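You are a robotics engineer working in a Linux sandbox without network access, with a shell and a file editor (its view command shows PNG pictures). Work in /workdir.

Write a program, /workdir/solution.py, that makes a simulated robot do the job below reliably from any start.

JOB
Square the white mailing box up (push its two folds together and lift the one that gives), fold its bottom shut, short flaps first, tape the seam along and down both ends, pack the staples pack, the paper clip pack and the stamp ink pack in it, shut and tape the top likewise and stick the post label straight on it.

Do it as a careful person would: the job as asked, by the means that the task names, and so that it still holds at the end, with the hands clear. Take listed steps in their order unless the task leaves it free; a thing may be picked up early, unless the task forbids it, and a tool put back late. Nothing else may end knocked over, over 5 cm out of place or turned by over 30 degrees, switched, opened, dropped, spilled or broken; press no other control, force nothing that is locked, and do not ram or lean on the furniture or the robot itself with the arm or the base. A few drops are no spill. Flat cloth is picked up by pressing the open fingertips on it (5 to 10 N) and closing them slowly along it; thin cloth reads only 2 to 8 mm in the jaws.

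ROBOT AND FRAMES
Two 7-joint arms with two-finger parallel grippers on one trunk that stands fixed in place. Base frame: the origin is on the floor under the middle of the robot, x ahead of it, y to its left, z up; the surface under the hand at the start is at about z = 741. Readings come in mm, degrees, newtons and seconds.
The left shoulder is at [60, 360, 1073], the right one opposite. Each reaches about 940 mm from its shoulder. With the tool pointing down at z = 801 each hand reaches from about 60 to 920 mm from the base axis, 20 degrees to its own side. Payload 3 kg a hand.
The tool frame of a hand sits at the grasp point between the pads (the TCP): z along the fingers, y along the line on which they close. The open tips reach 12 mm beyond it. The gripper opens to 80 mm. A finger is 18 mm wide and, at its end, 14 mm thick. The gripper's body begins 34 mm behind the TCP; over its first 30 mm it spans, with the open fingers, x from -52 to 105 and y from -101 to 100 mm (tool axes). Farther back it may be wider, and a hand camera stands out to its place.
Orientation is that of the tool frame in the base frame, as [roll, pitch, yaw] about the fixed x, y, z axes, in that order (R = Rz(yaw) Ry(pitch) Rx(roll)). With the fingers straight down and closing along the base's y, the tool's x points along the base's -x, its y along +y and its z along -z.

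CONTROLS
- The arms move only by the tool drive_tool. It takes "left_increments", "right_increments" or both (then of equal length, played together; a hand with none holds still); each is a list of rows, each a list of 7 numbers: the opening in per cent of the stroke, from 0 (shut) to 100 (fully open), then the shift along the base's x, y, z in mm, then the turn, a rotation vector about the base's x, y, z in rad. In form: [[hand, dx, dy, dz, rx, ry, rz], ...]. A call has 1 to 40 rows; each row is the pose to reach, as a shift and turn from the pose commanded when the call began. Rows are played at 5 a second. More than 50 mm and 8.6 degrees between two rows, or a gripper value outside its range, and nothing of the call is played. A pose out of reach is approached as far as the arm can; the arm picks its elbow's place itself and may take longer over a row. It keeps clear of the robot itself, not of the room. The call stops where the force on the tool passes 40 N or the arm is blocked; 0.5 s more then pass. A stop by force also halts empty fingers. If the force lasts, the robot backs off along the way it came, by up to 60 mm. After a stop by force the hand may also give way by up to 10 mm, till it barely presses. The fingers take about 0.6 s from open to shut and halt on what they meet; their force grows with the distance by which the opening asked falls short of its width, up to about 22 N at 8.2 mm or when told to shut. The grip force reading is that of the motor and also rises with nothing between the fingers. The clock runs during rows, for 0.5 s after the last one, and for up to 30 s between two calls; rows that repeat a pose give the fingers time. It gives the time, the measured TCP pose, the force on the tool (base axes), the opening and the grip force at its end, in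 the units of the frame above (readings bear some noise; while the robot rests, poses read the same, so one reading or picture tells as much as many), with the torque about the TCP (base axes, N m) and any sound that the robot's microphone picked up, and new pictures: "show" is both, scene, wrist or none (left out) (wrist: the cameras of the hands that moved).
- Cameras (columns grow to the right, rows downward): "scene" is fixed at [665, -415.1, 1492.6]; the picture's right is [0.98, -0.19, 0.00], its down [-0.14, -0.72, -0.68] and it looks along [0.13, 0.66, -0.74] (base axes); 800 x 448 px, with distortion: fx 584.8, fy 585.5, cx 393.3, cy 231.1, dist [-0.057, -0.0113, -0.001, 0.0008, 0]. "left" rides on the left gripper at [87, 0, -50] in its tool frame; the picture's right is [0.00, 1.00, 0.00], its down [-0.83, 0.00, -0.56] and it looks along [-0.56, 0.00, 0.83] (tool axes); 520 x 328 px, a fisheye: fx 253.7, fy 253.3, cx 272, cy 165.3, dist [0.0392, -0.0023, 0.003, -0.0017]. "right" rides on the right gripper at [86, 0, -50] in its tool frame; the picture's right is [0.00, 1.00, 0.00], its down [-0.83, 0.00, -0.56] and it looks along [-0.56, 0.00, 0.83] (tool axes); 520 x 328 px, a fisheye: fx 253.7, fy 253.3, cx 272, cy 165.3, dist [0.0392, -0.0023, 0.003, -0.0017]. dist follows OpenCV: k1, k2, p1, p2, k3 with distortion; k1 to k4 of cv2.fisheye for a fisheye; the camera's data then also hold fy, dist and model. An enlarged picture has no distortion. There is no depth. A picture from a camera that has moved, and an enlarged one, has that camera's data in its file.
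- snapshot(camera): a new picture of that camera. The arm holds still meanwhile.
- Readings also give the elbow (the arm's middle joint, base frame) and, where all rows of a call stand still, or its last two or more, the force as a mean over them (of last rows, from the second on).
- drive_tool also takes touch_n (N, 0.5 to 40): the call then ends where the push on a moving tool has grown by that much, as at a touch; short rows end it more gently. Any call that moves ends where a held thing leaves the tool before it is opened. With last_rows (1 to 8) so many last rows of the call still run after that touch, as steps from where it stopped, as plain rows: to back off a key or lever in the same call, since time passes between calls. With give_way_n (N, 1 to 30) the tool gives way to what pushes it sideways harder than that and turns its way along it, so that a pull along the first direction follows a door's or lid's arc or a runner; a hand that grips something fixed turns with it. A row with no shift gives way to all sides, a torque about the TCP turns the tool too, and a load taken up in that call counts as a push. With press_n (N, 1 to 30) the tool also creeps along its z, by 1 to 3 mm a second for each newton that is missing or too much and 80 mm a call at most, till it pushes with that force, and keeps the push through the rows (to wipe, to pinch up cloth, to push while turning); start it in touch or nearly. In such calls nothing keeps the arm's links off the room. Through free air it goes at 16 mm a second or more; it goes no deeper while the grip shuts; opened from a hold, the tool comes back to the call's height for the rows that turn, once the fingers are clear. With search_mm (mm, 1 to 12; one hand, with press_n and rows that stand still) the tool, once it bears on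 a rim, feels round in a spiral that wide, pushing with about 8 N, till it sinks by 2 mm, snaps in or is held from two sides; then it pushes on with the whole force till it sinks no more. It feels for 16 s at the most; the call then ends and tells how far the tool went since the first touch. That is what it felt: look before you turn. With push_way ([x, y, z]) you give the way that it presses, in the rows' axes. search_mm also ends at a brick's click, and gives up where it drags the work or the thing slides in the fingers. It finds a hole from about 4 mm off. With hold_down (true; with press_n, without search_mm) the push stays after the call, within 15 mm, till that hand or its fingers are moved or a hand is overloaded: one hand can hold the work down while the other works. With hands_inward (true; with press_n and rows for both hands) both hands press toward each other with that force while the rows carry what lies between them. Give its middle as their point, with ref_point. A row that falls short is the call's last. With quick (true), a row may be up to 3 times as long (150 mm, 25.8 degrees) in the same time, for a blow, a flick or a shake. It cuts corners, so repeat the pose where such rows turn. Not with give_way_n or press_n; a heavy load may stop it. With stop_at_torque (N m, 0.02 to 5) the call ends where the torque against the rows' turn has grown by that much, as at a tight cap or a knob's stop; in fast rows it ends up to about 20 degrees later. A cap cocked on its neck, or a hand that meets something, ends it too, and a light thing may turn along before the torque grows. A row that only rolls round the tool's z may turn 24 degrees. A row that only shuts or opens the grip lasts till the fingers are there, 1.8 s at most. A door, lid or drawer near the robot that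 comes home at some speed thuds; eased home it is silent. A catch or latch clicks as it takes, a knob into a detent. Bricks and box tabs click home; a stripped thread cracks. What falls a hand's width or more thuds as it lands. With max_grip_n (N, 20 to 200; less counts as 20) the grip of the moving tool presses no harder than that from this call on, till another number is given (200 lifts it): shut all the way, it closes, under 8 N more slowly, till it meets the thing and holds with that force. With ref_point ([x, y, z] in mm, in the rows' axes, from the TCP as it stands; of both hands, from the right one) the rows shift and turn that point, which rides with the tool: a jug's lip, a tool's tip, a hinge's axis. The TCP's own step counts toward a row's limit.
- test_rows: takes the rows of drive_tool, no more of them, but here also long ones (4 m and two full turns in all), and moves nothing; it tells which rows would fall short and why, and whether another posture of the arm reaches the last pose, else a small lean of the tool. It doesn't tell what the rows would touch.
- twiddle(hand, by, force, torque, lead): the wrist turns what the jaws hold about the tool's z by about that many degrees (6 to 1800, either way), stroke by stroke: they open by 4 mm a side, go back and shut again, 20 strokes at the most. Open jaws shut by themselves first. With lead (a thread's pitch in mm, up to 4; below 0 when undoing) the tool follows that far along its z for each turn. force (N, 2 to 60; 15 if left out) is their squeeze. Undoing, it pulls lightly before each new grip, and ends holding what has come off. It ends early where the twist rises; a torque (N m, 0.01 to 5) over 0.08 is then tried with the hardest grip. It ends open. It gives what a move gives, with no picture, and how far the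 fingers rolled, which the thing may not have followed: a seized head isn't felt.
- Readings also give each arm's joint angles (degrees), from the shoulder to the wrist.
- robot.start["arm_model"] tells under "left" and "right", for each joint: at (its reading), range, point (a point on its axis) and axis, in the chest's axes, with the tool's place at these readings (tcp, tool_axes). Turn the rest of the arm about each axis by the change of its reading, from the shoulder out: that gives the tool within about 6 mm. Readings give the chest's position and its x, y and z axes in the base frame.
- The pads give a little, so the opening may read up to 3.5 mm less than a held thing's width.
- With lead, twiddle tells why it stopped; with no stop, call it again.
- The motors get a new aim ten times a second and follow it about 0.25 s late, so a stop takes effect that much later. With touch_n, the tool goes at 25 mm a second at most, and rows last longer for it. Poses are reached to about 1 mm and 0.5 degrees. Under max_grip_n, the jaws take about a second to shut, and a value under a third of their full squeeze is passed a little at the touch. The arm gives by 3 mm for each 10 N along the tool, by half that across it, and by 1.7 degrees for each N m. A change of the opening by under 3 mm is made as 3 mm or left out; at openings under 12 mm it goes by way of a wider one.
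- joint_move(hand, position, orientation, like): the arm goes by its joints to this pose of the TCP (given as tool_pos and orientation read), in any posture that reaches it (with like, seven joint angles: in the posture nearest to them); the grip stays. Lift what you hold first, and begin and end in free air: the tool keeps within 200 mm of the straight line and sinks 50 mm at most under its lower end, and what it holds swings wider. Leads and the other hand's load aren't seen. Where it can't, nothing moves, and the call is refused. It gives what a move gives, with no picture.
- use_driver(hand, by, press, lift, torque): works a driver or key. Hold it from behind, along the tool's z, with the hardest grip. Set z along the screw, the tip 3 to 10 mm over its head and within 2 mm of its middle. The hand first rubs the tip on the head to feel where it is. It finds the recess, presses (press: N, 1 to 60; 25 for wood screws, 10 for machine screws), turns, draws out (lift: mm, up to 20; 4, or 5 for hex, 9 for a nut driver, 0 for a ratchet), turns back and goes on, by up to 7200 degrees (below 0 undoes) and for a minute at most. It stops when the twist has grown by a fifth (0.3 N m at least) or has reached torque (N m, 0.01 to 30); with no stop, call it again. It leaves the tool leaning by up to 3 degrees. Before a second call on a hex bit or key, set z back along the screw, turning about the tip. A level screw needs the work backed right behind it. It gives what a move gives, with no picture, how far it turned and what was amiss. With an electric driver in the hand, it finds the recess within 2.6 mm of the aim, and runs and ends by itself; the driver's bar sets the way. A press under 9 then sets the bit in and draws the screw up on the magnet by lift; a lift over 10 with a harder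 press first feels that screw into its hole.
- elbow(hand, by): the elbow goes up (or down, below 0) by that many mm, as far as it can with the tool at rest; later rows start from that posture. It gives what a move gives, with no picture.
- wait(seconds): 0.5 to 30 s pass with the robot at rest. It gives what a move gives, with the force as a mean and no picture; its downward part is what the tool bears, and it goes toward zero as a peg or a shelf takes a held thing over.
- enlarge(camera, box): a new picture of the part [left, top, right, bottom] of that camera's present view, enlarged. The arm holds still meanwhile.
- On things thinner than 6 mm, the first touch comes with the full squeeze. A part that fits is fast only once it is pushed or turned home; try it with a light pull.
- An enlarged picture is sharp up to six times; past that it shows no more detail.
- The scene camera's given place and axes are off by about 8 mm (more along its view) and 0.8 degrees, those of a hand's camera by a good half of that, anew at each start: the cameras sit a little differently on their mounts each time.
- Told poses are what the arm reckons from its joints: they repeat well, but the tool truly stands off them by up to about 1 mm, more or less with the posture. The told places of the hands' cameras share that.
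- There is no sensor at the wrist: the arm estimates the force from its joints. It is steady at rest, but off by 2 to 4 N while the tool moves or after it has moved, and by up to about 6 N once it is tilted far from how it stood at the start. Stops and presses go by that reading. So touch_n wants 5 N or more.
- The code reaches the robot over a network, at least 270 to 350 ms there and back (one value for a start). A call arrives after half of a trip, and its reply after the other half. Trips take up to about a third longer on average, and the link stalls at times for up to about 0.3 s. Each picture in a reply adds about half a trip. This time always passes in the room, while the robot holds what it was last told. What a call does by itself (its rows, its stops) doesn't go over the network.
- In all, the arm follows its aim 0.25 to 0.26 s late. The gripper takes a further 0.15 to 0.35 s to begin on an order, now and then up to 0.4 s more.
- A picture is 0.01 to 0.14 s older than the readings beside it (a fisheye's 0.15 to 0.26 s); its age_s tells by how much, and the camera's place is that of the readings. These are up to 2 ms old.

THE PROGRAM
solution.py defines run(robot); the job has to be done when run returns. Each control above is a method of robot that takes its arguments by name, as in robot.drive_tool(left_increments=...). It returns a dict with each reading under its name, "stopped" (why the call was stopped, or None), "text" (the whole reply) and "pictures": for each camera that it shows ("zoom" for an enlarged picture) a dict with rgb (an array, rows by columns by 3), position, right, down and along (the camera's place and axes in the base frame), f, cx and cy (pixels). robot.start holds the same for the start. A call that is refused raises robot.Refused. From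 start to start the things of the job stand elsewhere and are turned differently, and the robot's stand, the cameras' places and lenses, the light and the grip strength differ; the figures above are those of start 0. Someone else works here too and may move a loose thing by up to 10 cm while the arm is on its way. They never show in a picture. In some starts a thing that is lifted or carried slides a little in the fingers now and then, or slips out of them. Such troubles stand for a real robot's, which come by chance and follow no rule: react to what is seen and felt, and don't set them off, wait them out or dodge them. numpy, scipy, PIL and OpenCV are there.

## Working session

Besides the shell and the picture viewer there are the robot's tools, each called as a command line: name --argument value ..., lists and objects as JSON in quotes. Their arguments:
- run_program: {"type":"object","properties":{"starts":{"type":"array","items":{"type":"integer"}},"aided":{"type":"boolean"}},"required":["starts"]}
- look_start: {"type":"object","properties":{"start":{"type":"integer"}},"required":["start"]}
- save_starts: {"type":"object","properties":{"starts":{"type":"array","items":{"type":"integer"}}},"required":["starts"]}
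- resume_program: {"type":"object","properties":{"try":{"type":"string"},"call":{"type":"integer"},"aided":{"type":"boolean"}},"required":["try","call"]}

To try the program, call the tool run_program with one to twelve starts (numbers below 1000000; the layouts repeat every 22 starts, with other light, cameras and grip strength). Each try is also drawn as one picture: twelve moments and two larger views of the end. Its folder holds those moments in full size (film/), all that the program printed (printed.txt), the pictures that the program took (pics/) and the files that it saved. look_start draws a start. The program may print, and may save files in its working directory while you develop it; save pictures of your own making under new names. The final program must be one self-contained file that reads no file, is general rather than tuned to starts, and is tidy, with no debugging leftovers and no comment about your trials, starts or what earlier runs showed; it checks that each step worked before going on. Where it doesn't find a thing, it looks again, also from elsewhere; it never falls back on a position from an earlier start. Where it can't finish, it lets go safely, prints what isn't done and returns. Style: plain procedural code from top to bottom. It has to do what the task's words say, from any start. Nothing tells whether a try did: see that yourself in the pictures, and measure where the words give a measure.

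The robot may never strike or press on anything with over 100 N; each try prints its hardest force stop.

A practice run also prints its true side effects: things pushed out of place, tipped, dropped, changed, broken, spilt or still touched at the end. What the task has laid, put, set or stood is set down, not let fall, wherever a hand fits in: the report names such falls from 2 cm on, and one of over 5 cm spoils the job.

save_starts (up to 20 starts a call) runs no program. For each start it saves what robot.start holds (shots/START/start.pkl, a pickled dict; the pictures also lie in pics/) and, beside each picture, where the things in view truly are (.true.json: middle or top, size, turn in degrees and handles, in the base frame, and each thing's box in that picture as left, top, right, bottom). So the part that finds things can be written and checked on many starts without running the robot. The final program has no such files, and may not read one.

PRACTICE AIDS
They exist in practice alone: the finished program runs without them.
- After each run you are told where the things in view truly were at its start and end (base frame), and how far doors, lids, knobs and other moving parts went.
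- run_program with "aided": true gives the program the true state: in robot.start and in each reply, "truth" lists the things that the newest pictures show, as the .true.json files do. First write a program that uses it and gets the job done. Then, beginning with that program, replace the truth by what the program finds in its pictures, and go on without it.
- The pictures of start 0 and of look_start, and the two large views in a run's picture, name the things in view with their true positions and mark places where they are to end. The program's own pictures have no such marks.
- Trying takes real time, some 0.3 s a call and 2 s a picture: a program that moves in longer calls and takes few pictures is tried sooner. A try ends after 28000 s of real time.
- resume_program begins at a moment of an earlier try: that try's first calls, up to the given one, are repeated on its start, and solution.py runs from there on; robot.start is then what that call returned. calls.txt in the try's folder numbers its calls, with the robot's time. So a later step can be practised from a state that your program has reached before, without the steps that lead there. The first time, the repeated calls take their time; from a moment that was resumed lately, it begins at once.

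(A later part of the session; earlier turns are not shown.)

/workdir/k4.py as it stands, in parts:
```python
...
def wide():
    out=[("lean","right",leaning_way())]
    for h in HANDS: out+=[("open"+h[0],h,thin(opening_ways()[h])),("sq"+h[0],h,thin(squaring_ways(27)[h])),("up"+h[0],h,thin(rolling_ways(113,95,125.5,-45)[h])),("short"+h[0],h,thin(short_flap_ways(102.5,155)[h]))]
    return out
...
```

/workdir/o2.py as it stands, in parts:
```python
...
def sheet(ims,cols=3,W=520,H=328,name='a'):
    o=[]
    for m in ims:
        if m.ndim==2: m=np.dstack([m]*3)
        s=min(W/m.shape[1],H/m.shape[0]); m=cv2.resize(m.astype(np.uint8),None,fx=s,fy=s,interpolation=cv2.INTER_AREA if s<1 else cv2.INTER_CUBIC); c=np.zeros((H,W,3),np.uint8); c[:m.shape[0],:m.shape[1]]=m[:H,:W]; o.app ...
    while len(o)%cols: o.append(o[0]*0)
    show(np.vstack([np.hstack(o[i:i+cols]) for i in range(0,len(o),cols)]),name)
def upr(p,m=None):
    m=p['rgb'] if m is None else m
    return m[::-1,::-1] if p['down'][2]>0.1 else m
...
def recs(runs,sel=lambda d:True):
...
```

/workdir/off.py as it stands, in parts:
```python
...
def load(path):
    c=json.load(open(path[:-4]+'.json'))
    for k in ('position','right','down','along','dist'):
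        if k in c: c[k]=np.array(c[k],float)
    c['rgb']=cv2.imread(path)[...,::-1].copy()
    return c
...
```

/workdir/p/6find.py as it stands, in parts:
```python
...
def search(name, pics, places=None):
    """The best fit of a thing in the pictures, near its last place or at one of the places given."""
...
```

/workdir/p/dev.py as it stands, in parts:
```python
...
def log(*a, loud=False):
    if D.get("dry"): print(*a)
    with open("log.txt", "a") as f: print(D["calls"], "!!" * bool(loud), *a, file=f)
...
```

View /workdir/v/a.png

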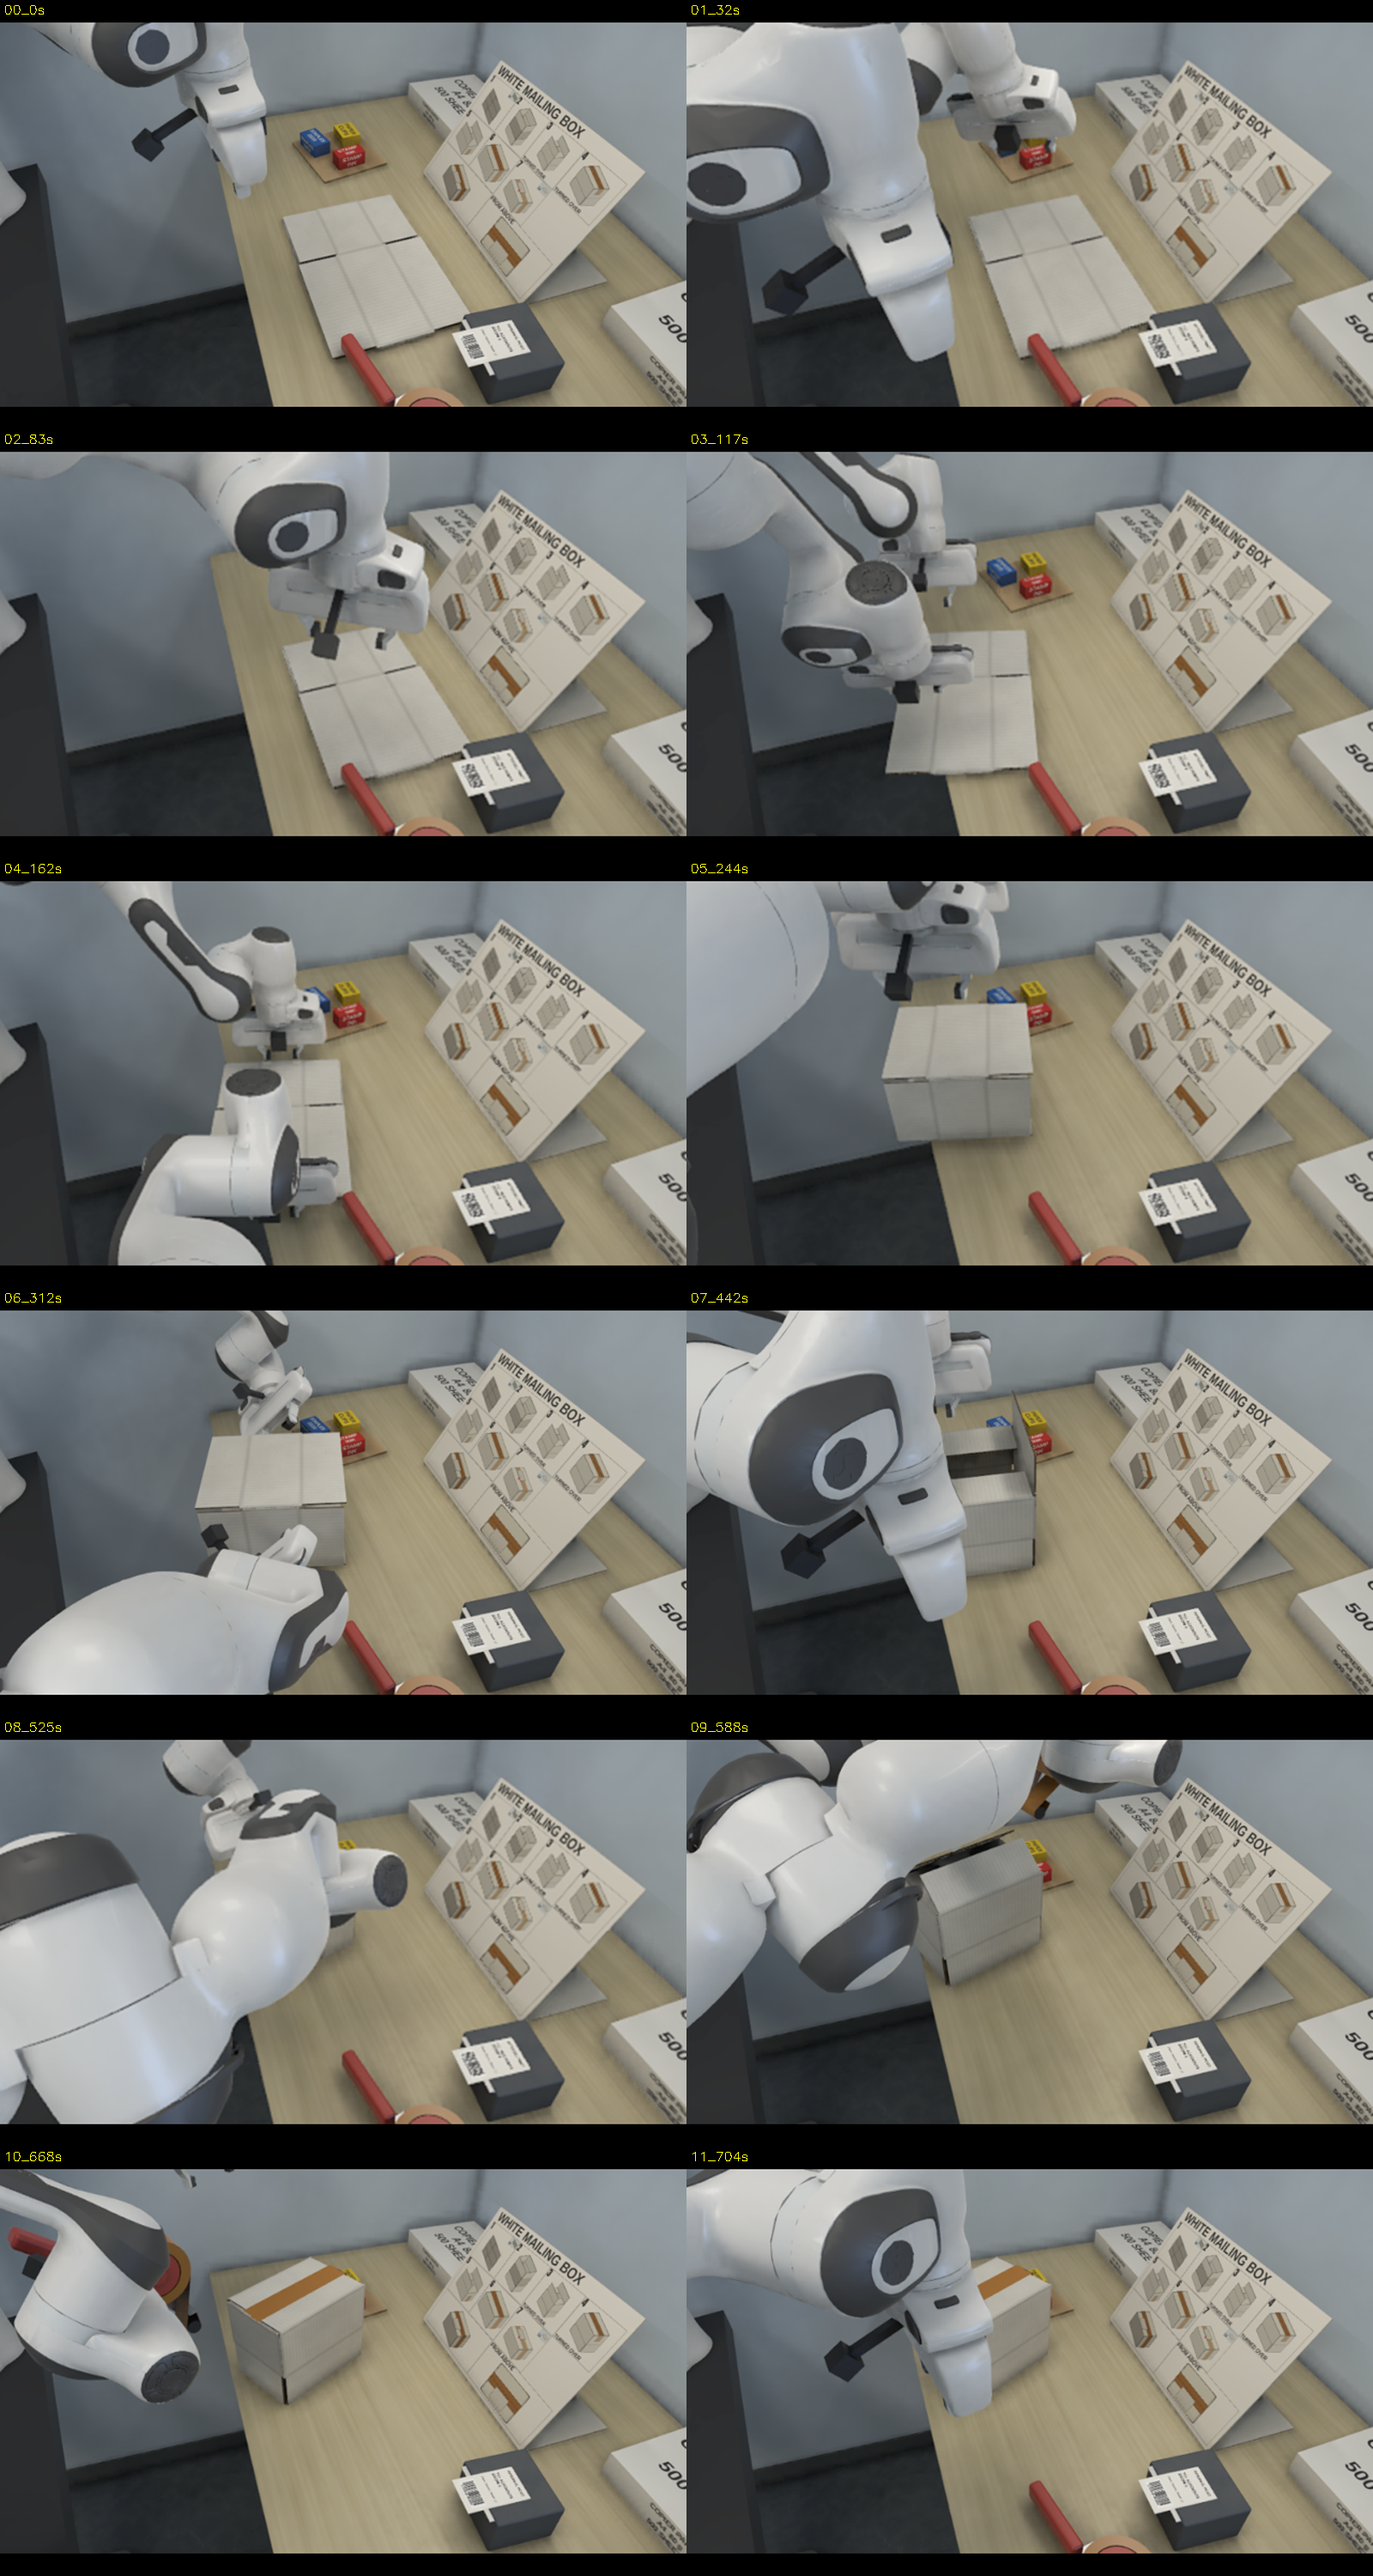

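```bash
cd /workdir && cat > gn.py <<'EOF'
import sys,re,glob
# near wall log: measured x, z (from top), Fx, Fz, width per stage
for r in sys.argv[1:]:
  k=r.split('_')
  for f in sorted(glob.glob('/workdir/runs/%03d_start%s/log.txt'%(int(k[0]),k[1] if k[1:] else '*'))):
    out=''
    for l in open(f):
        n=lambda s:[float(x) for x in s.split()]
        if 'held tape gun' in l:
            if out: print(out)
            out=f.split('start')[1][:-8]+' '+l[l.index('['):-1]
        if 'gun cmd' in l:
            c,i,F,FL=map(n,re.findall(r'\[(.*?)\]',l)); snd=''.join(w[0].upper() for w in ('rip','snap') if w in l)
            top=178 if abs(c[2]-133)<.6 else 104 if abs(c[2]-59)<.6 else top
            w=float(re.search(r' w (\S+)',l).group(1))
            if c[0]<-112 and c[2]<top+1 or c[0]>0 and c[2]<top-40: out+=' | %.0f,%.0f F%.0f,%.0f w%.0f%s'%(i[0],i[2]-top,F[0],F[2],w,snd)
        if ' tape [' in l: print(out,l[l.index('['):-1]); out=''
    if out: print(out)
EOF
python3 gn.py 65; echo; python3 gn.py 63
```

```text
0 [1.1 1.1 0.7] | 126,-45 F2,-3 w22 | 122,-45 F1,-2 w22R | -125,-2 F-3,-3 w22 | -124,-9 F-6,-2 w22 | -124,-44 F-6,-3 w22R | -122,-45 F-10,-3 w23 | -120,-41 F-3,-2 w23 | -119,-41 F-3,-3 w23 | -120,-41 F-4,-2 w23S [1. 1. 1.]
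10 [-0.5  0.8  0. ] | 126,-45 F8,-5 w22R | -124,4 F1,-0 w22 | -125,2 F-7,6 w22 | -122,-43 F3,-6 w23R | -118,-40 F3,-5 w23 | -120,-40 F2,-6 w23 | -118,-40 F1,-4 w23 | -118,-41 F1,-5 w23 | -119,-40 F2,-6 w23 | -120,-41 F1,-6 w23S [1.  1.  0.2]
10 [-0.5  0.2  0.7] | 127,-44 F9,-6 w22R | -124,4 F-2,0 w22 | -126,-11 F-3,-4 w22R | -126,-45 F-4,-4 w22R | -124,-45 F-7,-6 w22 | -123,-42 F-2,-6 w22 | -122,-42 F-1,-7 w22 | -124,-42 F-5,-4 w22S [1. 1. 1.]
10 [0.2 0.9 0.4] | 127,-44 F9,-5 w22R | -124,3 F-2,0 w22 | -127,-11 F-5,-6 w22R | -126,-45 F-4,-4 w22R | -125,-46 F-7,-6 w22 | -123,-43 F-1,-5 w22 | -123,-43 F-2,-7 w22 | -125,-43 F-2,-4 w22S [1.  1.  0.9]
14 [ 2.  -0.5  0.5] | 126,-44 F9,-6 w22R | -125,2 F-1,-3 w22 | -125,-11 F-4,-5 w22R | -124,-44 F-3,-5 w22R | -122,-44 F-4,-6 w22 | -121,-42 F1,-9 w22 | -120,-40 F-0,-7 w22 | -122,-42 F-4,-7 w22S [1. 1. 1.]
14 [ 2.  -0.1  0.7] | 126,-45 F8,-6 w22R | -124,1 F-1,-2 w22 | -125,-11 F-4,-3 w22R | -125,-44 F-5,-4 w22R | -123,-45 F-6,-4 w22 | -121,-43 F1,-7 w22 | -120,-42 F-0,-6 w22 | -122,-42 F-5,-6 w22S [1. 1. 1.]
15 [ 1.4 -0.2  0.4] | 125,-45 F6,-3 w22 | 121,-45 F2,-4 w22 | 120,-45 F2,-4 w22R | -123,-0 F1,-4 w22 | -123,-9 F-2,-5 w22 | -123,-42 F-2,-4 w22R | -120,-42 F-4,-3 w23 | -120,-40 F2,-2 w23 | -119,-40 F1,-4 w23 | -119,-40 F1,-4 w23 | -120,-41 F1,-4 w23S [1.  1.  0.9]
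15 [1.4 0.2 0.5] | 124,-45 F6,-5 w22 | 120,-45 F3,-5 w22R | -123,-0 F3,-4 w22 | -123,-9 F0,-4 w22R | -122,-42 F-4,-1 w22R | -120,-43 F-4,-2 w23RS | -119,-40 F2,-6 w23 | -118,-41 F1,-4 w23 | -118,-40 F2,-4 w23 | -118,-40 F0,-4 w23 | -120,-41 F-1,-4 w23S [1. 1. 1.]
16 [-0.2  0.5  0.6] | 126,-45 F2,-6 w22R | -123,4 F-6,0 w22 | -124,2 F-12,5 w22 | -125,-23 F-24,12 w25 | -123,-24 F-24,11 w25 | -120,-41 F-3,-7 w23R | -119,-40 F-5,-7 w23 | -118,-40 F-3,-5 w22 | -118,-40 F-4,-6 w22 | -119,-40 F-4,-7 w22S [1.  1.  0.2]
17 [-1.1 -0.7  1.1] | 126,-45 F10,-7 w22R | -123,4 F2,-0 w22 | -122,-1 F-4,4 w22 | -121,-29 F-13,8 w26 | -120,-30 F-12,7 w26 | -117,-28 F-16,16 w27
8 [ 0.9 -0.2  0.8] | 125,-44 F4,-8 w22 | 121,-45 F-2,-6 w22R | -124,-1 F-2,-6 w22 | -124,-9 F-6,-5 w22 | -124,-42 F-5,-5 w22R | -122,-43 F-9,-6 w22 | -119,-40 F-4,-8 w23 | -119,-40 F-2,-7 w23 | -120,-40 F-6,-7 w23S [1. 1. 1.]
8 [1.3 0.6 0.8] | 126,-45 F2,-5 w22R | -123,3 F-5,-1 w22 | -125,-11 F-8,-4 w22R | -124,-45 F-7,-4 w22R | -122,-45 F-10,-5 w23 | -119,-41 F-4,-8 w23RS | -118,-41 F-7,-7 w23 | -121,-42 F-6,-7 w23S [1. 1. 1.]

0 [1.2 1.9 0.3] | 125,-45 F2,-3 w22 | -123,-2 F-3,-1 w22 | -122,-10 F-6,-2 w22 | -121,-43 F-4,-2 w23 | -119,-41 F-4,-2 w23 | -121,-42 F-6,-4 w23S [0.9 0.  0. ]
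0 [0.5 0.7 0.4] | 126,-46 F3,-3 w22 | -123,-1 F-3,-2 w22 | -123,-10 F-4,-2 w22 | -121,-43 F-3,-2 w23 | -120,-41 F-4,-2 w23 | -121,-42 F-5,-4 w23S [0.9 0.  0. ]
0 [0.6 0.8 0.7] | 125,-46 F1,-2 w22R | -123,-1 F-3,-2 w22 | -123,-9 F-6,-1 w22 | -122,-43 F-3,-3 w22 | -121,-41 F-3,-2 w22 | -121,-41 F-4,-4 w22S [0.9 1.  0. ]
1 [ 2.4 -0.2  0.9] | 127,-45 F5,-5 w22R | -124,1 F-6,0 w22R | -124,-11 F-6,-4 w22 | -123,-43 F-6,-4 w22R | -123,-43 F-5,-3 w22 | -124,-43 F-5,-4 w22S [1.  1.  0.3]
1 [ 1.9 -0.5  1.3] | 127,-46 F6,-4 w22R | -124,-2 F-5,-4 w22R | -124,-11 F-7,-3 w22 | -123,-44 F-6,-4 w22R | -122,-43 F-5,-5 w22 | -124,-43 F-7,-2 w22S [1.  1.  0.4]
1 [ 2.2 -0.9  1.2] | 127,-45 F4,-5 w22R | -125,-3 F-2,-4 w22R | -124,-12 F-6,-4 w22 | -124,-45 F-6,-2 w22R | -123,-43 F-3,-4 w22 | -124,-43 F-7,-3 w22S [1.  1.  0.4]
1 [ 1.5 -0.6  1.1] | 127,-46 F5,-5 w22R | -125,-2 F-4,-4 w22R | -125,-12 F-4,-3 w22 | -124,-44 F-7,-4 w22R | -123,-43 F-4,-4 w22 | -125,-43 F-6,-5 w22S [1.  1.  0.3]
11 [2.5 0.9 0.9] | 126,-44 F7,-3 w22R | -125,-2 F-1,-1 w22R | -124,-10 F-5,-1 w22 | -124,-44 F-4,-1 w22R | -123,-43 F-5,-5 w22 | -125,-42 F-6,1 w22S [1.  1.  0.6]
11 [1.7 0.3 1.1] | 126,-46 F3,-3 w22R | -125,-1 F-3,-0 w22R | -124,-11 F-4,-1 w22 | -124,-44 F-6,-2 w22R | -123,-42 F-4,-4 w22 | -125,-42 F-8,-2 w22S [1.  1.  0.6]
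2 [1.7 1.3 1. ] | 127,-45 F2,-6 w22R | -125,-2 F-5,-5 w22R | -125,-11 F-8,-4 w22 | -124,-44 F-7,-6 w22R | -123,-42 F-8,-6 w22 | -125,-42 F-9,-7 w22S [0.9 1.  1. ]
2 [2.3 2.  0.7] | 126,-45 F3,-6 w22R | -124,-2 F-6,-6 w22R | -124,-11 F-6,-5 w22 | -124,-44 F-8,-6 w22R | -122,-43 F-6,-6 w22 | -124,-43 F-8,-5 w22S [0.9 1.  0.9]
3 [3.6 0.3 1.2] | 127,-45 F6,-8 w22R | -125,-0 F-4,-5 w22R | -125,-12 F-5,-8 w22 | -124,-44 F-4,-8 w22R | -124,-43 F-2,-9 w22 | -125,-44 F-5,-10 w22S [1.  1.  0.6]
3 [3.4 0.2 1.2] | 127,-46 F7,-9 w22R | -125,-2 F-1,-6 w22R | -124,-11 F-5,-7 w22 | -124,-44 F-3,-6 w22R | -123,-43 F-5,-10 w22 | -124,-43 F-5,-8 w22S [1.  1.  0.6]
3 [ 2.4 -0.   1.1] | 127,-46 F8,-8 w22R | -125,-1 F0,-7 w22 | -124,-10 F-4,-8 w22R | -124,-43 F-3,-8 w22R | -123,-43 F-4,-9 w22 | -125,-43 F-7,-7 w22S [1.  1.  0.6]
3 [2.5 0.2 1.2] | 127,-45 F7,-9 w22R | -126,-2 F-0,-7 w22R | -124,-11 F-2,-7 w22 | -124,-44 F-5,-7 w22R | -123,-43 F-3,-11 w22 | -125,-43 F-6,-9 w22S [1.  1.  0.6]
5 [-0.2 -0.3  0.5] | 127,-44 F5,-2 w22R | -125,-0 F-5,-0 w22R | -125,-11 F-8,0 w22 | -124,-44 F-6,0 w22R | -122,-42 F-4,-3 w22 | -124,-42 F-7,-1 w22S [1. 1. 1.]
5 [-0.5 -0.3  0.6] | 127,-44 F4,-2 w22R | -126,-2 F-6,2 w22R | -125,-12 F-8,2 w22 | -124,-45 F-8,-1 w22R | -123,-43 F-5,-1 w22S | -125,-43 F-9,1 w22 | -125,-43 F-10,2 w22 | -125,-43 F-8,2 w23 [0.9 1.  0.7]
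6 [1.4 1.  0.7] | 125,-45 F4,-6 w22 | -124,-1 F-2,-4 w22R | -124,-10 F-4,-5 w22 | -122,-43 F-2,-5 w22R | -120,-41 F-3,-6 w22 | -122,-42 F-4,-5 w22S [1.  1.  0.6]
6 [1.5 1.  1.2] | 125,-45 F4,-6 w22R | -124,-1 F-1,-5 w22 | -123,-10 F-3,-6 w22R | -122,-43 F-3,-6 w22R | -120,-41 F-2,-8 w22 | -122,-42 F-4,-6 w23S [1.  1.  0.6]
6 [1.9 0.9 1.1] | 126,-45 F4,-6 w22R | -124,-1 F-2,-5 w22 | -123,-10 F-5,-6 w22R | -122,-43 F-5,-4 w22R | -121,-41 F-1,-6 w22 | -122,-42 F-3,-6 w22S [1.  1.  0.6]
8 [ 0.7 -0.6  0.6] | 125,-45 F3,-6 w22 | -124,-2 F-4,-6 w22 | -123,-11 F-6,-5 w22R | -122,-44 F-5,-5 w22R | -120,-41 F-3,-7 w23 | -122,-42 F-7,-7 w23S [0.9 0.  1. ]
8 [0.9 0.3 0. ] | 126,-45 F3,-6 w22 | -124,-2 F-3,-5 w22 | -123,-10 F-6,-6 w22R | -122,-43 F-5,-3 w22R | -120,-41 F-5,-6 w23S | -122,-42 F-8,-7 w23 | -123,-42 F-7,-6 w23 | -123,-42 F-8,-8 w23 [0.9 0.  1. ]
8 [0.6 0.3 0.2] | 126,-46 F1,-7 w22R | -124,-1 F-3,-3 w22 | -123,-11 F-6,-4 w22R | -121,-43 F-6,-5 w22R | -120,-42 F-4,-5 w22 | -122,-42 F-6,-8 w23S [0.9 0.9 1. ]
8 [ 1.3 -0.2  0.9] | 126,-44 F4,-6 w22 | -124,-2 F-5,-7 w22 | -123,-10 F-8,-6 w22R | -122,-44 F-3,-6 w22 | -120,-42 F-6,-10 w23RS | -122,-42 F-8,-5 w23 | -121,-41 F-8,-6 w23 | -122,-41 F-8,-5 w23 [0.9 0.  0.8]
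8 [0.3 1.2 0.4] | 125,-45 F2,-8 w22R | -124,-2 F-4,-4 w22R | -124,-10 F-7,-4 w22 | -122,-44 F-7,-7 w22R | -120,-41 F-3,-5 w23 | -122,-42 F-8,-7 w23S [0.9 1.  0.8]
```

```bash
cd /workdir && cat runs/065_start12/printed.txt | cut -c1-200 | head -8; sed -n '/== 1/,$p' runs/065_start12/log.txt | grep -v '^  *File\|^    \|^$' | cut -c1-230 | head -48; python3 - <<'EOF'
exec(open('/workdir/o2.py').read())
ims=[]
for d,p in recs(['65_12'],lambda d:d['kind']=='fail'):
    print(d['id'],d['call']); ims+=[upr(q) for q in p]
    if len(ims)>=6: break
sheet(ims,3,420,265)
EOF
```

```text
Could not lift its fold: stopped in row 34 (right hand): the force on the tool passed its limit at 42 N (the readings are from after the stop); the commanded pose is now the measured one.
  call 81
Could not lift its fold: the right arm cannot reach its work.
  call 110
Could not lift its fold: the right arm cannot reach its work.
  call 136
Could not lift its fold: the right arm cannot reach its work.
  call 162
46  == 1 slide the flat box clear call 46 clock 79 real 95 cpu 17
46  place [ 125.  -507.3    0. ] -5.0 room 24 clear 9
47  travel left [ 30.6  34.1  -9.7 108.8  38.9  35.7  84.4] room 35
50  travel right [ 27.5  34.7 -11.4 107.1  38.5  40.4  75.1] room 35
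55    check box rec 13 0.67 moved [-0.2  1.5 -0. ] err [-1.6  1.1 -0.4  0.1] [ 2.  0. -0. -0. -0.] [ 0.  0. -0. -0. -0.]
61  travel right [ 20.1   1.6   1.7 124.6   3.2  50.8 -40.8] room 49
64  travel left [ 22.8   4.2   1.3 121.2   3.1  51.5 -41.2] room 46
68    locate box rec 14 0.77 moved [ 2.7 -1.   0.1] err [-1.  -0.  -0.4 -0.6] [ 2.  0. -0. -0.  0.] [ 0.  0. -0. -0.  0.]
68  == 2 lift its fold call 68 clock 123 real 136 cpu 22
69  travel left [ 22.9  32.1  -7.2 109.9   6.2  38.4 -82.7] room 36
72  travel right [ 57.   36.4 -43.8 117.   38.2  41.6  83.5] room 21
77    check box rec 15 0.72 moved [ 1.   0.3 -0.2] err [-0.1  0.2 -0.4 -0.8] [ 2.  0. -0. -0. -0.] [ 0.  0. -0. -0. -0.]
80  felt [np.float64(0.1999999999999318), np.float64(0.39999999999997726)]
81 !!   ! 81 drive_tool stopped in row 34 (right hand): the force on the tool passed its limit at 42 N (the readings are from after the stop); the commanded pose is now the measured on
81    File "solution.py", line 1721, in carry_out
<run_path>.Trouble: stopped in row 34 (right hand): the force on the tool passed its limit at 42 N (the readings are from after the stop); the commanded pose is now the measured one
81  at call 81 L [664.7 193.3 760.4] F[ 0.8  2.1 -0.3] w50.1 R [ 637.5 -177.   866.2] F[ 0.4 -4.   1. ] w50.1 stopped in row 34 (right hand): the force on the tool passed its limit at 42 N (the readings are from after the stop); t
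84  baw=178
86  travel right [ 28.1   1.9  -6.6 124.2   3.5  50.9 -41.2] room 50
89  travel left [ 23.1   4.7   0.9 120.5   3.1  51.7 -41.3] room 46
93 !!   locate box rec 17 0.20 moved [-69.3  40.8  -8.6] err [-28.3  -1.5  -0.4   0.8] [ 2.  0. -0. -0.  0.] [-20.  -0.   0.  -0.   0.]
94 !!   all box rec 18 0.30 moved [-69.3  41.2  -8.8] err [-28.3  -1.1  -0.4   0.6] [ 2.  0. -0. -0.  0.] [-20.   0.  -0.  -0.   0.]
94  travel left [ 19.7 -11.6   7.8 129.9   3.2  57.7 -17.6] room 35
96  travel right [ 31.6 -14.5  -5.6 133.   -0.5  57.6 -14.2] room 41
100 !!   locate box rec 19 0.35 moved [-46.9  39.1  -9.5] err [-5.9  0.4 -0.4 -0.1] [ 2.  0. -0. -0.  0.] [-20.   0.   0.  -0.   0.]
101 !!   all box rec 20 0.34 moved [-46.2  39.1  -9.6] err [-5.2  0.5 -0.4 -0.2] [ 2.  0. -0. -0.  0.] [-20.   0.  -0.  -0.   0.]
101  travel left [ 14.9   8.2   7.3 115.9   2.6  53.5 -52.9] room 46
103  travel right [ 17.6   5.2   1.9 119.7   3.7  52.6 -53.3] room 54
107 !!   locate box rec 21 0.14 moved [-19.8  42.2   4.5] err [20.4  7.9 -0.4 13.9] [ 2.  0. -0. -0.  0.] [-20.  -0.   0.  -0.  -0.]
108 !!   all box rec 22 0.29 moved [-58.4 113.7  -8.8] err [-29.4  72.2  -0.4   0.6] [ 2.  0. -0. -0.  0.] [-20.  -0.  -0.   0.   0.]
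108  travel left [ 35.1  -6.2  -0.9 129.2  -0.6  53.1   6.2] room 38
110  travel right [ 33.9  -9.1  -1.7 132.3  -0.9  52.8   7.2] room 42
110    File "solution.py", line 1720, in carry_out
<run_path>.Trouble: the right arm cannot reach its work
110  at call 110 L [ 488.    69.9 1055.7] F[ 0.7  0.4 -0.4] w80.1 R [ 595.1 -163.3 1024.6] F[-0.1 -0.9 -0.5] w80.1 
113  baw=158 lw=22 rw=22
113  travel right [ 18.3   1.9   3.3 124.2   3.1  50.9 -40.9] room 50
115  travel left [ 23.1   4.7   0.9 120.5   3.1  51.7 -41.3] room 46
119 !!   locate box rec 24 0.20 moved [-48.2  36.   -9.6] err [-6.7 -2.9 -0.4 -0.2] [ 2.  0. -0. -0.  0.] [-20.  -0.  -0.  -0.  -0.]
120 !!   all box rec 25 0.29 moved [-69.5  41.   -8.7] err [-28.5  -1.4  -0.4   0.6] [ 2.  0. -0. -0.  0.] [-20.   0.  -0.  -0.  -0.]
120  travel left [ 19.7 -11.6   7.8 129.9   3.2  57.7 -17.6] room 35
122  travel right [ 28.1 -14.5  -2.3 133.    0.5  57.6 -14.9] room 41
126 !!   locate box rec 26 0.36 moved [-47.2  39.   -9.5] err [-6.2  0.2 -0.4 -0.1] [ 2.  0. -0. -0.  0.] [-20.  -0.   0.  -0.   0.]
127 !!   all box rec 27 0.34 moved [-44.9  38.5  -9.9] err [-3.9  0.1 -0.4 -0.5] [ 2.  0. -0. -0.  0.] [-20.   0.  -0.  -0.   0.]
127  travel left [ 15.9   8.2   6.3 115.9   2.8  53.5 -53. ] room 46
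129  travel right [ 17.6   5.2   1.9 119.7   3.7  52.6 -53.3] room 54
133 !!   locate box rec 28 0.20 moved [-67.6  69.8 -10.1] err [-31.3  27.3  -0.4  -0.7] [ 2.  0. -0. -0.  0.] [-20.   0.   0.   0.   0.]
134 !!   all box rec 29 0.29 moved [-58.1 114.1  -8.8] err [-29.2  72.6  -0.4   0.5] [ 2.  0. -0. -0.  0.] [-20.  -0.  -0.   0.   0.]
65_12 16 84
65_12 23 113
```

View /workdir/v/a.png

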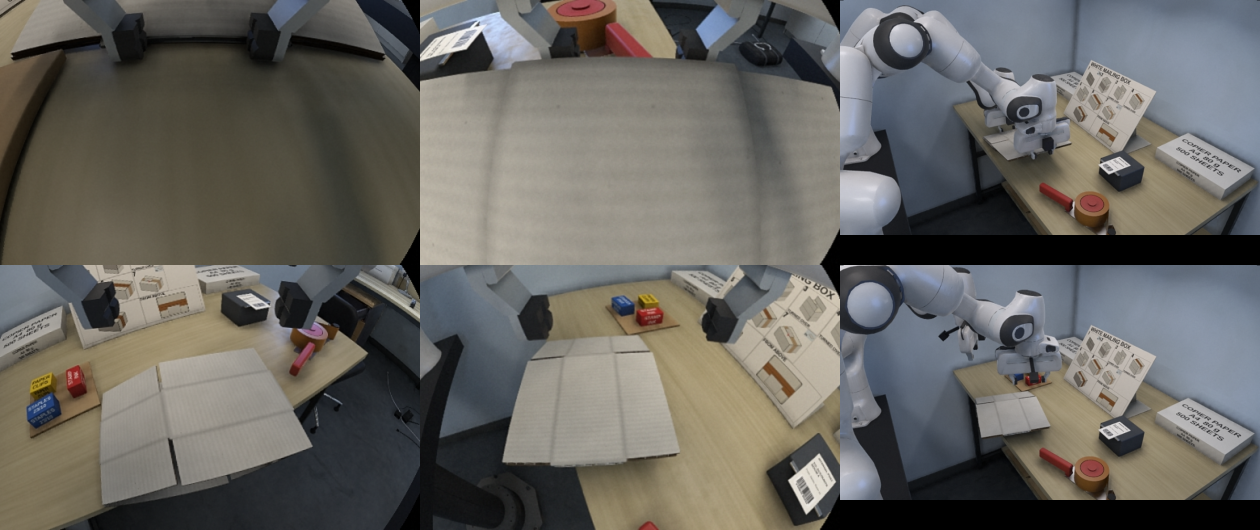

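```bash
cd /workdir && cat p/5look.py; grep -h " square L\| over L" runs/06[35]*/log.txt | sed 's/L \[[^]]*\]//; s/R \[[^]]*\]//' | cut -c1-90 | paste - - | head -20
```

```text
def project(pic, P, mount=None):
    """Pixels of points in the base frame; the mount is the camera's shift (mm) and turn (degrees) from its told place."""
    mount = S["mount"][pic["name"]] if mount is None else mount
    q = at(inv(pic["told"] @ frame(mount[:3], Rotation.from_rotvec(mount[3:], degrees=True).as_matrix())), P)
    k = pic["dist"]
    if pic["model"] == "fisheye":
        r = np.sqrt(q[..., 0]**2 + q[..., 1]**2) + 1e-9
        t = np.arctan2(r, q[..., 2])
        s = np.where(t < 1.4, t * np.polyval([*k[::-1], 1], t * t), 9) / r
        u, v = q[..., 0] * s, q[..., 1] * s
    else:
        u, v = (q[..., i] / np.maximum(q[..., 2], 1) for i in (0, 1))
        r2 = np.minimum(u * u + v * v, 1.5)
        s = np.polyval([k[4], k[1], k[0], 1], r2)
        u, v = u * s + 2 * k[2] * u * v + k[3] * (r2 + 2 * u * u), v * s + k[2] * (r2 + 2 * v * v) + 2 * k[3] * u * v
    return np.stack([pic["cx"] + pic["f"] * u, pic["cy"] + pic["fy"] * v], -1)


def develop(pic, camera):
    """Add to a picture what the search in it needs: its tones (brightness and two hues) and the arms that hide things."""
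    r, g, b = cv2.split(np.log(cv2.GaussianBlur(np.asarray(pic["rgb"], np.float32), (0, 0), 0.7) + 12))
    tones = cv2.merge([(r + g + b) / 3, r - g, g - b])
    told = frame(pic["position"], np.column_stack([pic["right"], pic["down"], pic["along"]]))
    arms = np.vstack([np.c_[middles[0], radii + 3][:30] for middles, radii in (balls(hand, joints(hand)) for hand in HANDS)])
    arms = arms[np.linalg.norm(arms[:, :3] - told[:3, 3], axis=1) > arms[:, 3] + 35]
    return dict(pic, name=camera, told=told, tones=tones, arms=arms, maps={})


def pictures(cameras):
    return [develop(note(S["robot"].snapshot(camera=camera))["pictures"][camera], camera) for camera in cameras]


def in_view(pic, P, blocks):
    """Which points the picture shows, unhidden by the blocks and the arms."""
    eye = pic["told"][:3, 3]
    uv, far = project(pic, P), np.linalg.norm(P - eye, axis=1)
    rays = (P - eye) / far[:, None]
    shown = np.all((uv > 4) & (uv < np.array(pic["tones"].shape[1::-1]) - 5), 1) & (rays @ pic["told"][:3, 2] > cos(58))
    middles, radii = pic["arms"][:, :3] - eye, pic["arms"][:, 3]
    along = np.clip(rays @ middles.T, 0, far[:, None])
    shown &= np.all(np.sum(middles**2, 1) - 2 * along * (rays @ middles.T) + along**2 > radii**2, 1)
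    for T, half in blocks:
        start, way = at(inv(T), eye), rays @ T[:3, :3] + 1e-12
        middle, reach = -start / way, np.abs(np.maximum(half - 0.15, 0) / way)
        shown &= (middle - reach).max(1).clip(0) > np.minimum((middle + reach).min(1), far)
    return shown


def sample(image, uv):
    uv = np.asarray(uv, np.float32)
    return cv2.remap(image, uv[..., 0], uv[..., 1], cv2.INTER_LINEAR, borderMode=cv2.BORDER_REPLICATE)


def outline(blocks, spacing):
    """Marks along the blocks' free edges: the block's number, then the point and the edge's direction in its frame."""
    marks = []
    for i, (T, half) in enumerate(blocks):
        for axis, count in enumerate((2 * half / spacing).astype(int)):
            marks += [(i, *np.roll(((2 * k + 1) / count - 1, a, b), axis) * half, *np.eye(3)[axis])
                      for a in (-1, 1) for b in (-1, 1) for k in range(count)]
    marks = np.array(marks)
    P = marked(marks, blocks)[0]
    return marks[np.sum([distance(P, [b]) < 0.6 for b in blocks], 0) == 1]


def marked(marks, blocks):
    T = np.array([T for T, half in blocks])[marks[:, 0].astype(int)]
    return T[:, :3, 3] + np.einsum("nij,nj->ni", T[:, :3, :3], marks[:, 1:4]), np.einsum("nij,nj->ni", T[:, :3, :3], marks[:, 4:])


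def edge_profiles(pic, P, directions, reach):
    """For points on edges: their pixels, the way across, and how sharply the picture changes at each half pixel that way."""
    uv = project(pic, P)
    along = project(pic, P + directions) - uv
    along /= np.linalg.norm(along, axis=1, keepdims=True) + 1e-9
    across, steps = along[:, ::-1] * (-1, 1), np.arange(-reach - 1.5, reach + 1.6, 0.5)
    strip = sum(sample(pic["tones"], (uv + k * along)[:, None] + steps[:, None] * across[:, None]) for k in (-1.5, 0, 1.5)) / 3
    return uv, across, np.linalg.norm(strip[:, 4:] - strip[:, :-4], axis=2)


def peaks(change):
    """The offsets of the edges in profiles, and how clear they are (0 to 1)."""
    before, peak, after = change[:, :-2], change[:, 1:-1], change[:, 2:]
    steps = np.arange(peak.shape[1]) - peak.shape[1] // 2
    offsets = steps / 2 + np.clip((after - before) / (2 * peak - before - after + 1e-9), -1, 1) / 4
    return offsets, (peak >= before) * (peak >= after) * peak**2 / (peak**2 + 0.08**2)


def matches(marks, blocks, pics, others, slack=1.5):
    """For each mark in view, how well it lies on an edge."""
    P, directions = marked(marks, blocks)
    found = [[]]
    for pic in pics:
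        shown = in_view(pic, P, blocks + others)
        if shown.any():
            offsets, clear = peaks(edge_profiles(pic, P[shown], directions[shown], 2 * slack)[2])
            found.append(np.max(clear * np.exp(-(offsets / slack)**2), 1))
    return np.concatenate(found)


def sweep(J, clear, spread):
    """The change of the first three numbers, and then of each other one, that brings most marks onto edges."""
    middle = clear.shape[1] // 2
    near = np.pad(cv2.blur(cv2.dilate(clear.astype(np.float32), np.ones((1, 7))), (5, 1)), ((0, 0), (1, 1)), constant_values=0.2)
    span = np.minimum(2.5 * spread, 0.3 * middle / (np.sqrt(np.sum(J**2, 0) / (1 + np.sum(J != 0, 0))) + 1e-9))
    line, step = np.linspace(-1, 1, 13), np.zeros(len(spread))
    cube = np.stack(np.meshgrid(line, line, line), -1).reshape(-1, 3) @ np.diag(span)[:3]
    for changes in (cube, *(line[:, None] * d for d in np.diag(span)[3:]), cube[::3] / 5):
        columns = np.rint(2 * (step + changes) @ J.T).astype(int).clip(-middle - 1, middle + 1) + middle + 1
        worth = near[np.arange(len(J)), columns].sum(1) - 0.5 * np.sum(((step + changes) / spread)**2, 1)
        step = step + changes[np.argmax(worth)]
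    return step


def fit(model, start, spread, pics, others, reaches=(24, 12, 4, 2.5, 2), spacing=6):
    """Adjust the numbers of a model, which gives blocks and the cameras' mounts, till its edges lie on those in the pictures."""
    x, spread = np.array(start, float), np.array(spread, float)
    marks = outline(model(x)[0], spacing)
    for reach in reaches:
        models = [model(x + d) for d in np.vstack([0 * x, np.eye(len(x)) * 0.05])]
        points = [marked(marks, blocks) for blocks, mounts in models]
        S["mount"] = models[0][1]
        J, change = [], []
        for pic in pics:
            shown = in_view(pic, points[0][0], models[0][0] + others)
            if shown.any():
                pixels = np.array([project(pic, P[shown], mounts[pic["name"]]) for (P, d), (b, mounts) in zip(points, models)])
                uv, across, profiles = edge_profiles(pic, points[0][0][shown], points[0][1][shown], reach)
                J.append(np.sum((pixels[1:] - uv) * across, 2).T / 0.05)
                change.append(profiles)
        if not J:
            break
        J, (offsets, clear) = np.vstack(J), peaks(np.vstack(change))
        if reach > 10:
            x += sweep(J, clear, spread)
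            continue
        best = np.arange(len(J)), np.argmax(clear * np.exp(-(offsets / reach)**2), 1)
        offsets, clear, step = offsets[best], clear[best], 0 * x
        for scale in (1, 0.6, 0.4, 0.4):
            weights = 0.3 * clear / (1 + ((offsets - J @ step) / (scale * reach))**2)**2
            step = np.linalg.solve(J.T * weights @ J + np.diag(spread**-2), J.T @ (weights * offsets) + (start - x) / spread**2)
        x += step
    blocks, S["mount"] = model(x)
    found = matches(marks, blocks, pics, others)
    return x, found.sum() / (len(found) + 8)


def colour_map(pic, colour):
    """For each pixel, how surely it is of that colour."""
    if colour not in pic["maps"]:
        low, high = np.array(COLOURS[colour], np.float32).T
        tones = pic["tones"] - np.float32(S["white"][pic["name"]])
        pic["maps"][colour] = np.clip(0.5 + (np.minimum(tones - low, high - tones) / np.float32((0.2, 0.05, 0.05))).min(2), 0, 1)
    return pic["maps"][colour]


def coloured(pics, P, colour):
    """The share of points in or on the box that have that colour; nan if too few are in view."""
    blocks = S["solids"]["box"]
    seen = np.concatenate([sample(colour_map(pic, colour), project(pic, P)[None])[0][in_view(pic, P, blocks)] for pic in pics])
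    return seen.mean() if len(seen) > len(P) / 4 else np.nan


def open_view(pic):
    """The pixels that are not taken up by the arms."""
    if "open" not in pic["maps"]:
        mask, eye = np.ones(pic["tones"].shape[:2], np.float32), pic["told"][:3, 3]
        for *middle, radius in pic["arms"]:
            if unit(middle - eye) @ pic["told"][:3, 2] > 0.5:
                rim = at(tool(middle, middle - eye, pic["told"][:3, 0]), [rot(Z, a) @ X * radius for a in range(0, 360, 30)])
                cv2.fillPoly(mask, [np.int32(project(pic, rim))], 0)
        pic["maps"]["open"] = np.pad(mask[1:-1, 1:-1], 1)
    return pic["maps"]["open"]


def likely_places(parts, places, pics, count):
    """Of many places, a few distinct ones where a thing's parts fall on their own colours in the pictures."""
    hits, seen = np.zeros((2, len(places)))
    rng = np.random.default_rng(0)
    for colour in sorted({colour for b, colour in parts}):
        P = np.vstack([at(T, rng.beta(0.6, 0.6, (40, 3)) * 1.9 * half - 0.95 * half) for (T, half), c in parts if c == colour])
        P = at_each(places, rng.permutation(P)[:80])
        for pic in pics:
            both_maps = cv2.blur(cv2.merge([colour_map(pic, colour) * open_view(pic), open_view(pic)]), (5, 5))
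            hit, shown = sample(both_maps, project(pic, P)).mean(1).T
            hits, seen = hits + hit, seen + shown
    worth, best = hits / (seen + 0.15 * seen.max() + 1e-9), []
    for i in range(count):
        best.append(places[np.argmax(worth)])
        alike = (np.linalg.norm(places[:, :3, 3] - best[-1][:3, 3], axis=1) < 30) & (places[:, :3, 0] @ best[-1][:3, 0] > cos(17))
        worth[alike] = -1
    return best
105  square  F[ 2.2  0.7 -1.2] w49.9  F[ 1.2 -5.8 14. ] w43.0 	107  over  F[ 2.8 -2.2 -0.5] w49.9  F[ 0.2 -5.  14.9] w38.7 
116  square  F[-1.8  6.7  3. ] w49.9  F[ 2.  -5.6 12.4] w41.8 	118  over  F[-0.7  1.9  1.9] w49.9  F[ 0.  -8.7 14.8] w39.1 
102  square  F[ 0.   5.  -1.9] w50.0  F[-0.9 -6.1 12.8] w42.4 	104  over  F[-1.8  0.7  0.1] w50.0  F[-3.1 -6.4 17.1] w38.4 
109  square  F[-0.3  4.5 -1.2] w50.0  F[-1.7 -5.6 17.2] w43.6 	111  over  F[-1.  -0.1 -0.6] w50.0  F[ 0.  -6.6 18.8] w38.6 
106  square  F[-2.   2.1 -1.1] w49.9  F[-2.8 -6.  11.7] w41.9 	108  over  F[-0.9 -2.4 -0.9] w49.9  F[-1.6 -6.4 12.6] w39.4 
109  square  F[ 0.5  3.5 -0.3] w50.1  F[-2.6 -4.7 17.9] w43.2 	111  over  F[0.6 0.4 1.2] w50.1  F[-4.5 -6.4 20.8] w39.0 
104  square  F[-2.6  2.8  0.5] w49.9  F[-1.5 -7.   9.4] w42.9 	106  over  F[-0.1 -1.2  0.3] w49.9  F[-1.6 -7.9 12.2] w38.7 
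```

```bash
cd /workdir
python3 - <<'EOF'
import pickle,glob
for r in sorted(glob.glob('/workdir/runs/06[1235]*')):
    o=[]
    for f in sorted(glob.glob(r+'/rec*.pkl'))[:22]:
        d=pickle.load(open(f,'rb'))
        if d['step'] in (1,2,3) and d['name']=='box':
            T=d['T']; a=[T[k]['now'] for k in ('box left wall','box right wall') if k in T]+[180-T[k]['now'] for k in ('box back wall',) if k in T]
            o.append('%d%s:%.1f'%(d['step'],d['kind'][0],a[0]) if a else '-')
    print(r[-12:],*o)
EOF
cat b.py; cat exp/f1.py | head -30
```

```text
s/061_start0 1c:2.0 1l:2.0 2c:2.0 2l:24.9 3c:24.9 3l:89.4
s/061_start7 1c:2.0 1l:2.0 2c:2.0 2l:25.2 3c:25.2 3l:89.4
s/062_start0 1c:2.0 1l:2.0 2c:2.0 2l:24.8 3c:24.8 3l:89.4
s/062_start4 1c:2.0 1l:2.0 2c:2.0 2l:25.1 3c:25.1 3l:89.3
s/062_start7 1c:2.0 1l:2.0 2c:2.0 2l:25.1 3c:25.1 3l:89.5
s/063_start0 1c:2.0 1l:2.0 2c:2.0 2l:25.1 3c:25.1 3l:89.4
s/063_start1 1c:2.0 1l:2.0 2c:2.0 2l:25.1 3c:25.1 3l:89.4
/063_start11 1c:2.0 1l:2.0 2c:2.0 2l:25.2 3c:25.2 3l:89.5
s/063_start2 1c:2.0 1l:2.0 2c:2.0 2l:24.9 3c:24.9 3l:29.5 3c:29.5 3l:89.7
s/063_start3 1c:2.0 1l:2.0 2c:2.0 2l:25.4 3c:25.4 3l:89.7
s/063_start5 1c:2.0 1l:2.0 2c:2.0 2l:25.0 3c:25.0 3l:89.3
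s/063_start6 1c:2.0 1l:2.0 2c:2.0 2l:25.3 3c:25.3 3l:89.7
s/063_start8 1c:2.0 1l:2.0 2c:2.0 2l:25.1 3c:25.1 3l:89.6
s/065_start0 1c:2.0 1l:2.0 2c:2.0 2l:25.0 3c:25.0 3l:89.4
/065_start10 1c:2.0 1l:2.0 2c:2.0 2l:25.2 3c:25.2 3l:89.5
/065_start12 1c:2.0 1l:2.0 2c:2.0 2l:21.7 2a:21.7 2l:21.7 2a:21.7 2l:21.7 2a:21.7
/065_start14 1c:2.0 1l:2.0 2c:2.0 2l:25.2 3c:25.2 3l:89.6
/065_start15 1c:2.0 1l:2.0 2c:2.0 2l:25.2 3c:25.2 3l:89.5
/065_start16 1c:2.0 1l:2.0 2c:2.0 2l:25.0 3c:25.0 3l:89.4
/065_start17 1c:2.0 1l:2.0 2c:2.0 2l:25.1 3c:25.1 3l:89.5
s/065_start8 1c:2.0 1l:2.0 2c:2.0 2l:25.1 3c:25.1 3l:89.7
# usage: b.py [final|see] [last=N] [run_start step]
import sys,glob,re,pickle,base64,zlib,py_compile,os
open('/workdir/solution.py','w').write('def run(robot): print("BUILD FAILED")\n'); a=sys.argv[1:]; mode=a.pop(0); last=99
if a and a[0].startswith('last='): last=int(a.pop(0)[5:])
s="".join(open(f).read() for f in sorted(glob.glob('/workdir/p/[0-9]*.py')))
if mode=='final': s="".join(l for l in s.splitlines(True) if not l.rstrip().endswith('# DEV'))
else:
    res=None
    if a:
        k=a[0].split('_'); d=glob.glob('/workdir/runs/%03d_start%s'%(int(k[0]),k[1] if k[1:] else '*'))[0]; raw=open(d+'/state%s.pkl'%a[1],'rb').read(); res=base64.b64encode(zlib.compress(raw))
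        print("resume",os.path.basename(d),"call",pickle.loads(raw)[1]["calls"])
    dev=open('/workdir/p/dev.py').read()+"RESUME=%r\nLAST=%d\n"%(res,last)
    k=s.index("STEPS = ["); s=s[:k]+dev+"\n\n"+s[k:]
open('/workdir/solution.py','w').write(s); py_compile.compile('/workdir/solution.py',doraise=True)

def tape_seam(top):
    global GUN_HOLD
    pressing = approach("box", {"left": holding_way(top)}, 60, facing, [block(frame(top * Z), (55, -25, 100), (190, 25, 310))])["left"]
    go("left", *pressing[:2], step=15); go("left", pressing[2], step=6)
    F = facing(S["at"]["box"])
    def gun(x, y, z, tilt):
        u = X * sin(tilt) - Z * cos(tilt)
        return F @ frame((x, y, top + z), np.column_stack([u, np.cross(-Y, u), -Y])) @ S["held"]["right"][1]
    def row(y, z, tilt, xs):
        out = "y%d t%d:" % (y, tilt)
        go("right", gun(135, y, z, tilt), step=15)
        for x in xs:
            h = go("right", gun(x, y, z, tilt), step=3)
            G = inv(F) @ measured("right") @ inv(S["held"]["right"][1])
            out += " %g>%.1f F%.1f M%.2f w%.1f%s|" % (x, G[0, 3] - x, force("right") @ F[:3, 0], np.array(S["last"]["right_ft_torque"]) @ F[:3, 1], width("right"), h)
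        print(out)
    for u, lean in ((-182, 0), (-174, 14)):
        GUN_HOLD = tool((u, 33, 0), rot(Y, lean) @ -Z, -X)
        look_at("tape gun", ["right"]); fetch_gun(); print("hold", u, lean, S["last"]["right_finger_force"])
        travel("right", [gun(137, -45, 90, 0), gun(137, -45, -45, 0), gun(137, -45, -45, -20)])
        go("right", gun(141, -45, 15, 0))
        for tilt in (0, -30):
            try:
                row(-45, -45, tilt, (130, 122, 119, 116, 112, 106)); go("right", gun(135, -45, -45, tilt), step=6)
            except Trouble as e: print(e)
        if lean:
            row(0, -45, 0, (130, 123, 122, 121, 120, 119, 118, 117, 115))
            for z in (-35, -25, -15, -6):
                h = go("right", gun(115, 0, z, 0), step=6); gs(F); print(z, h, width("right"))
```

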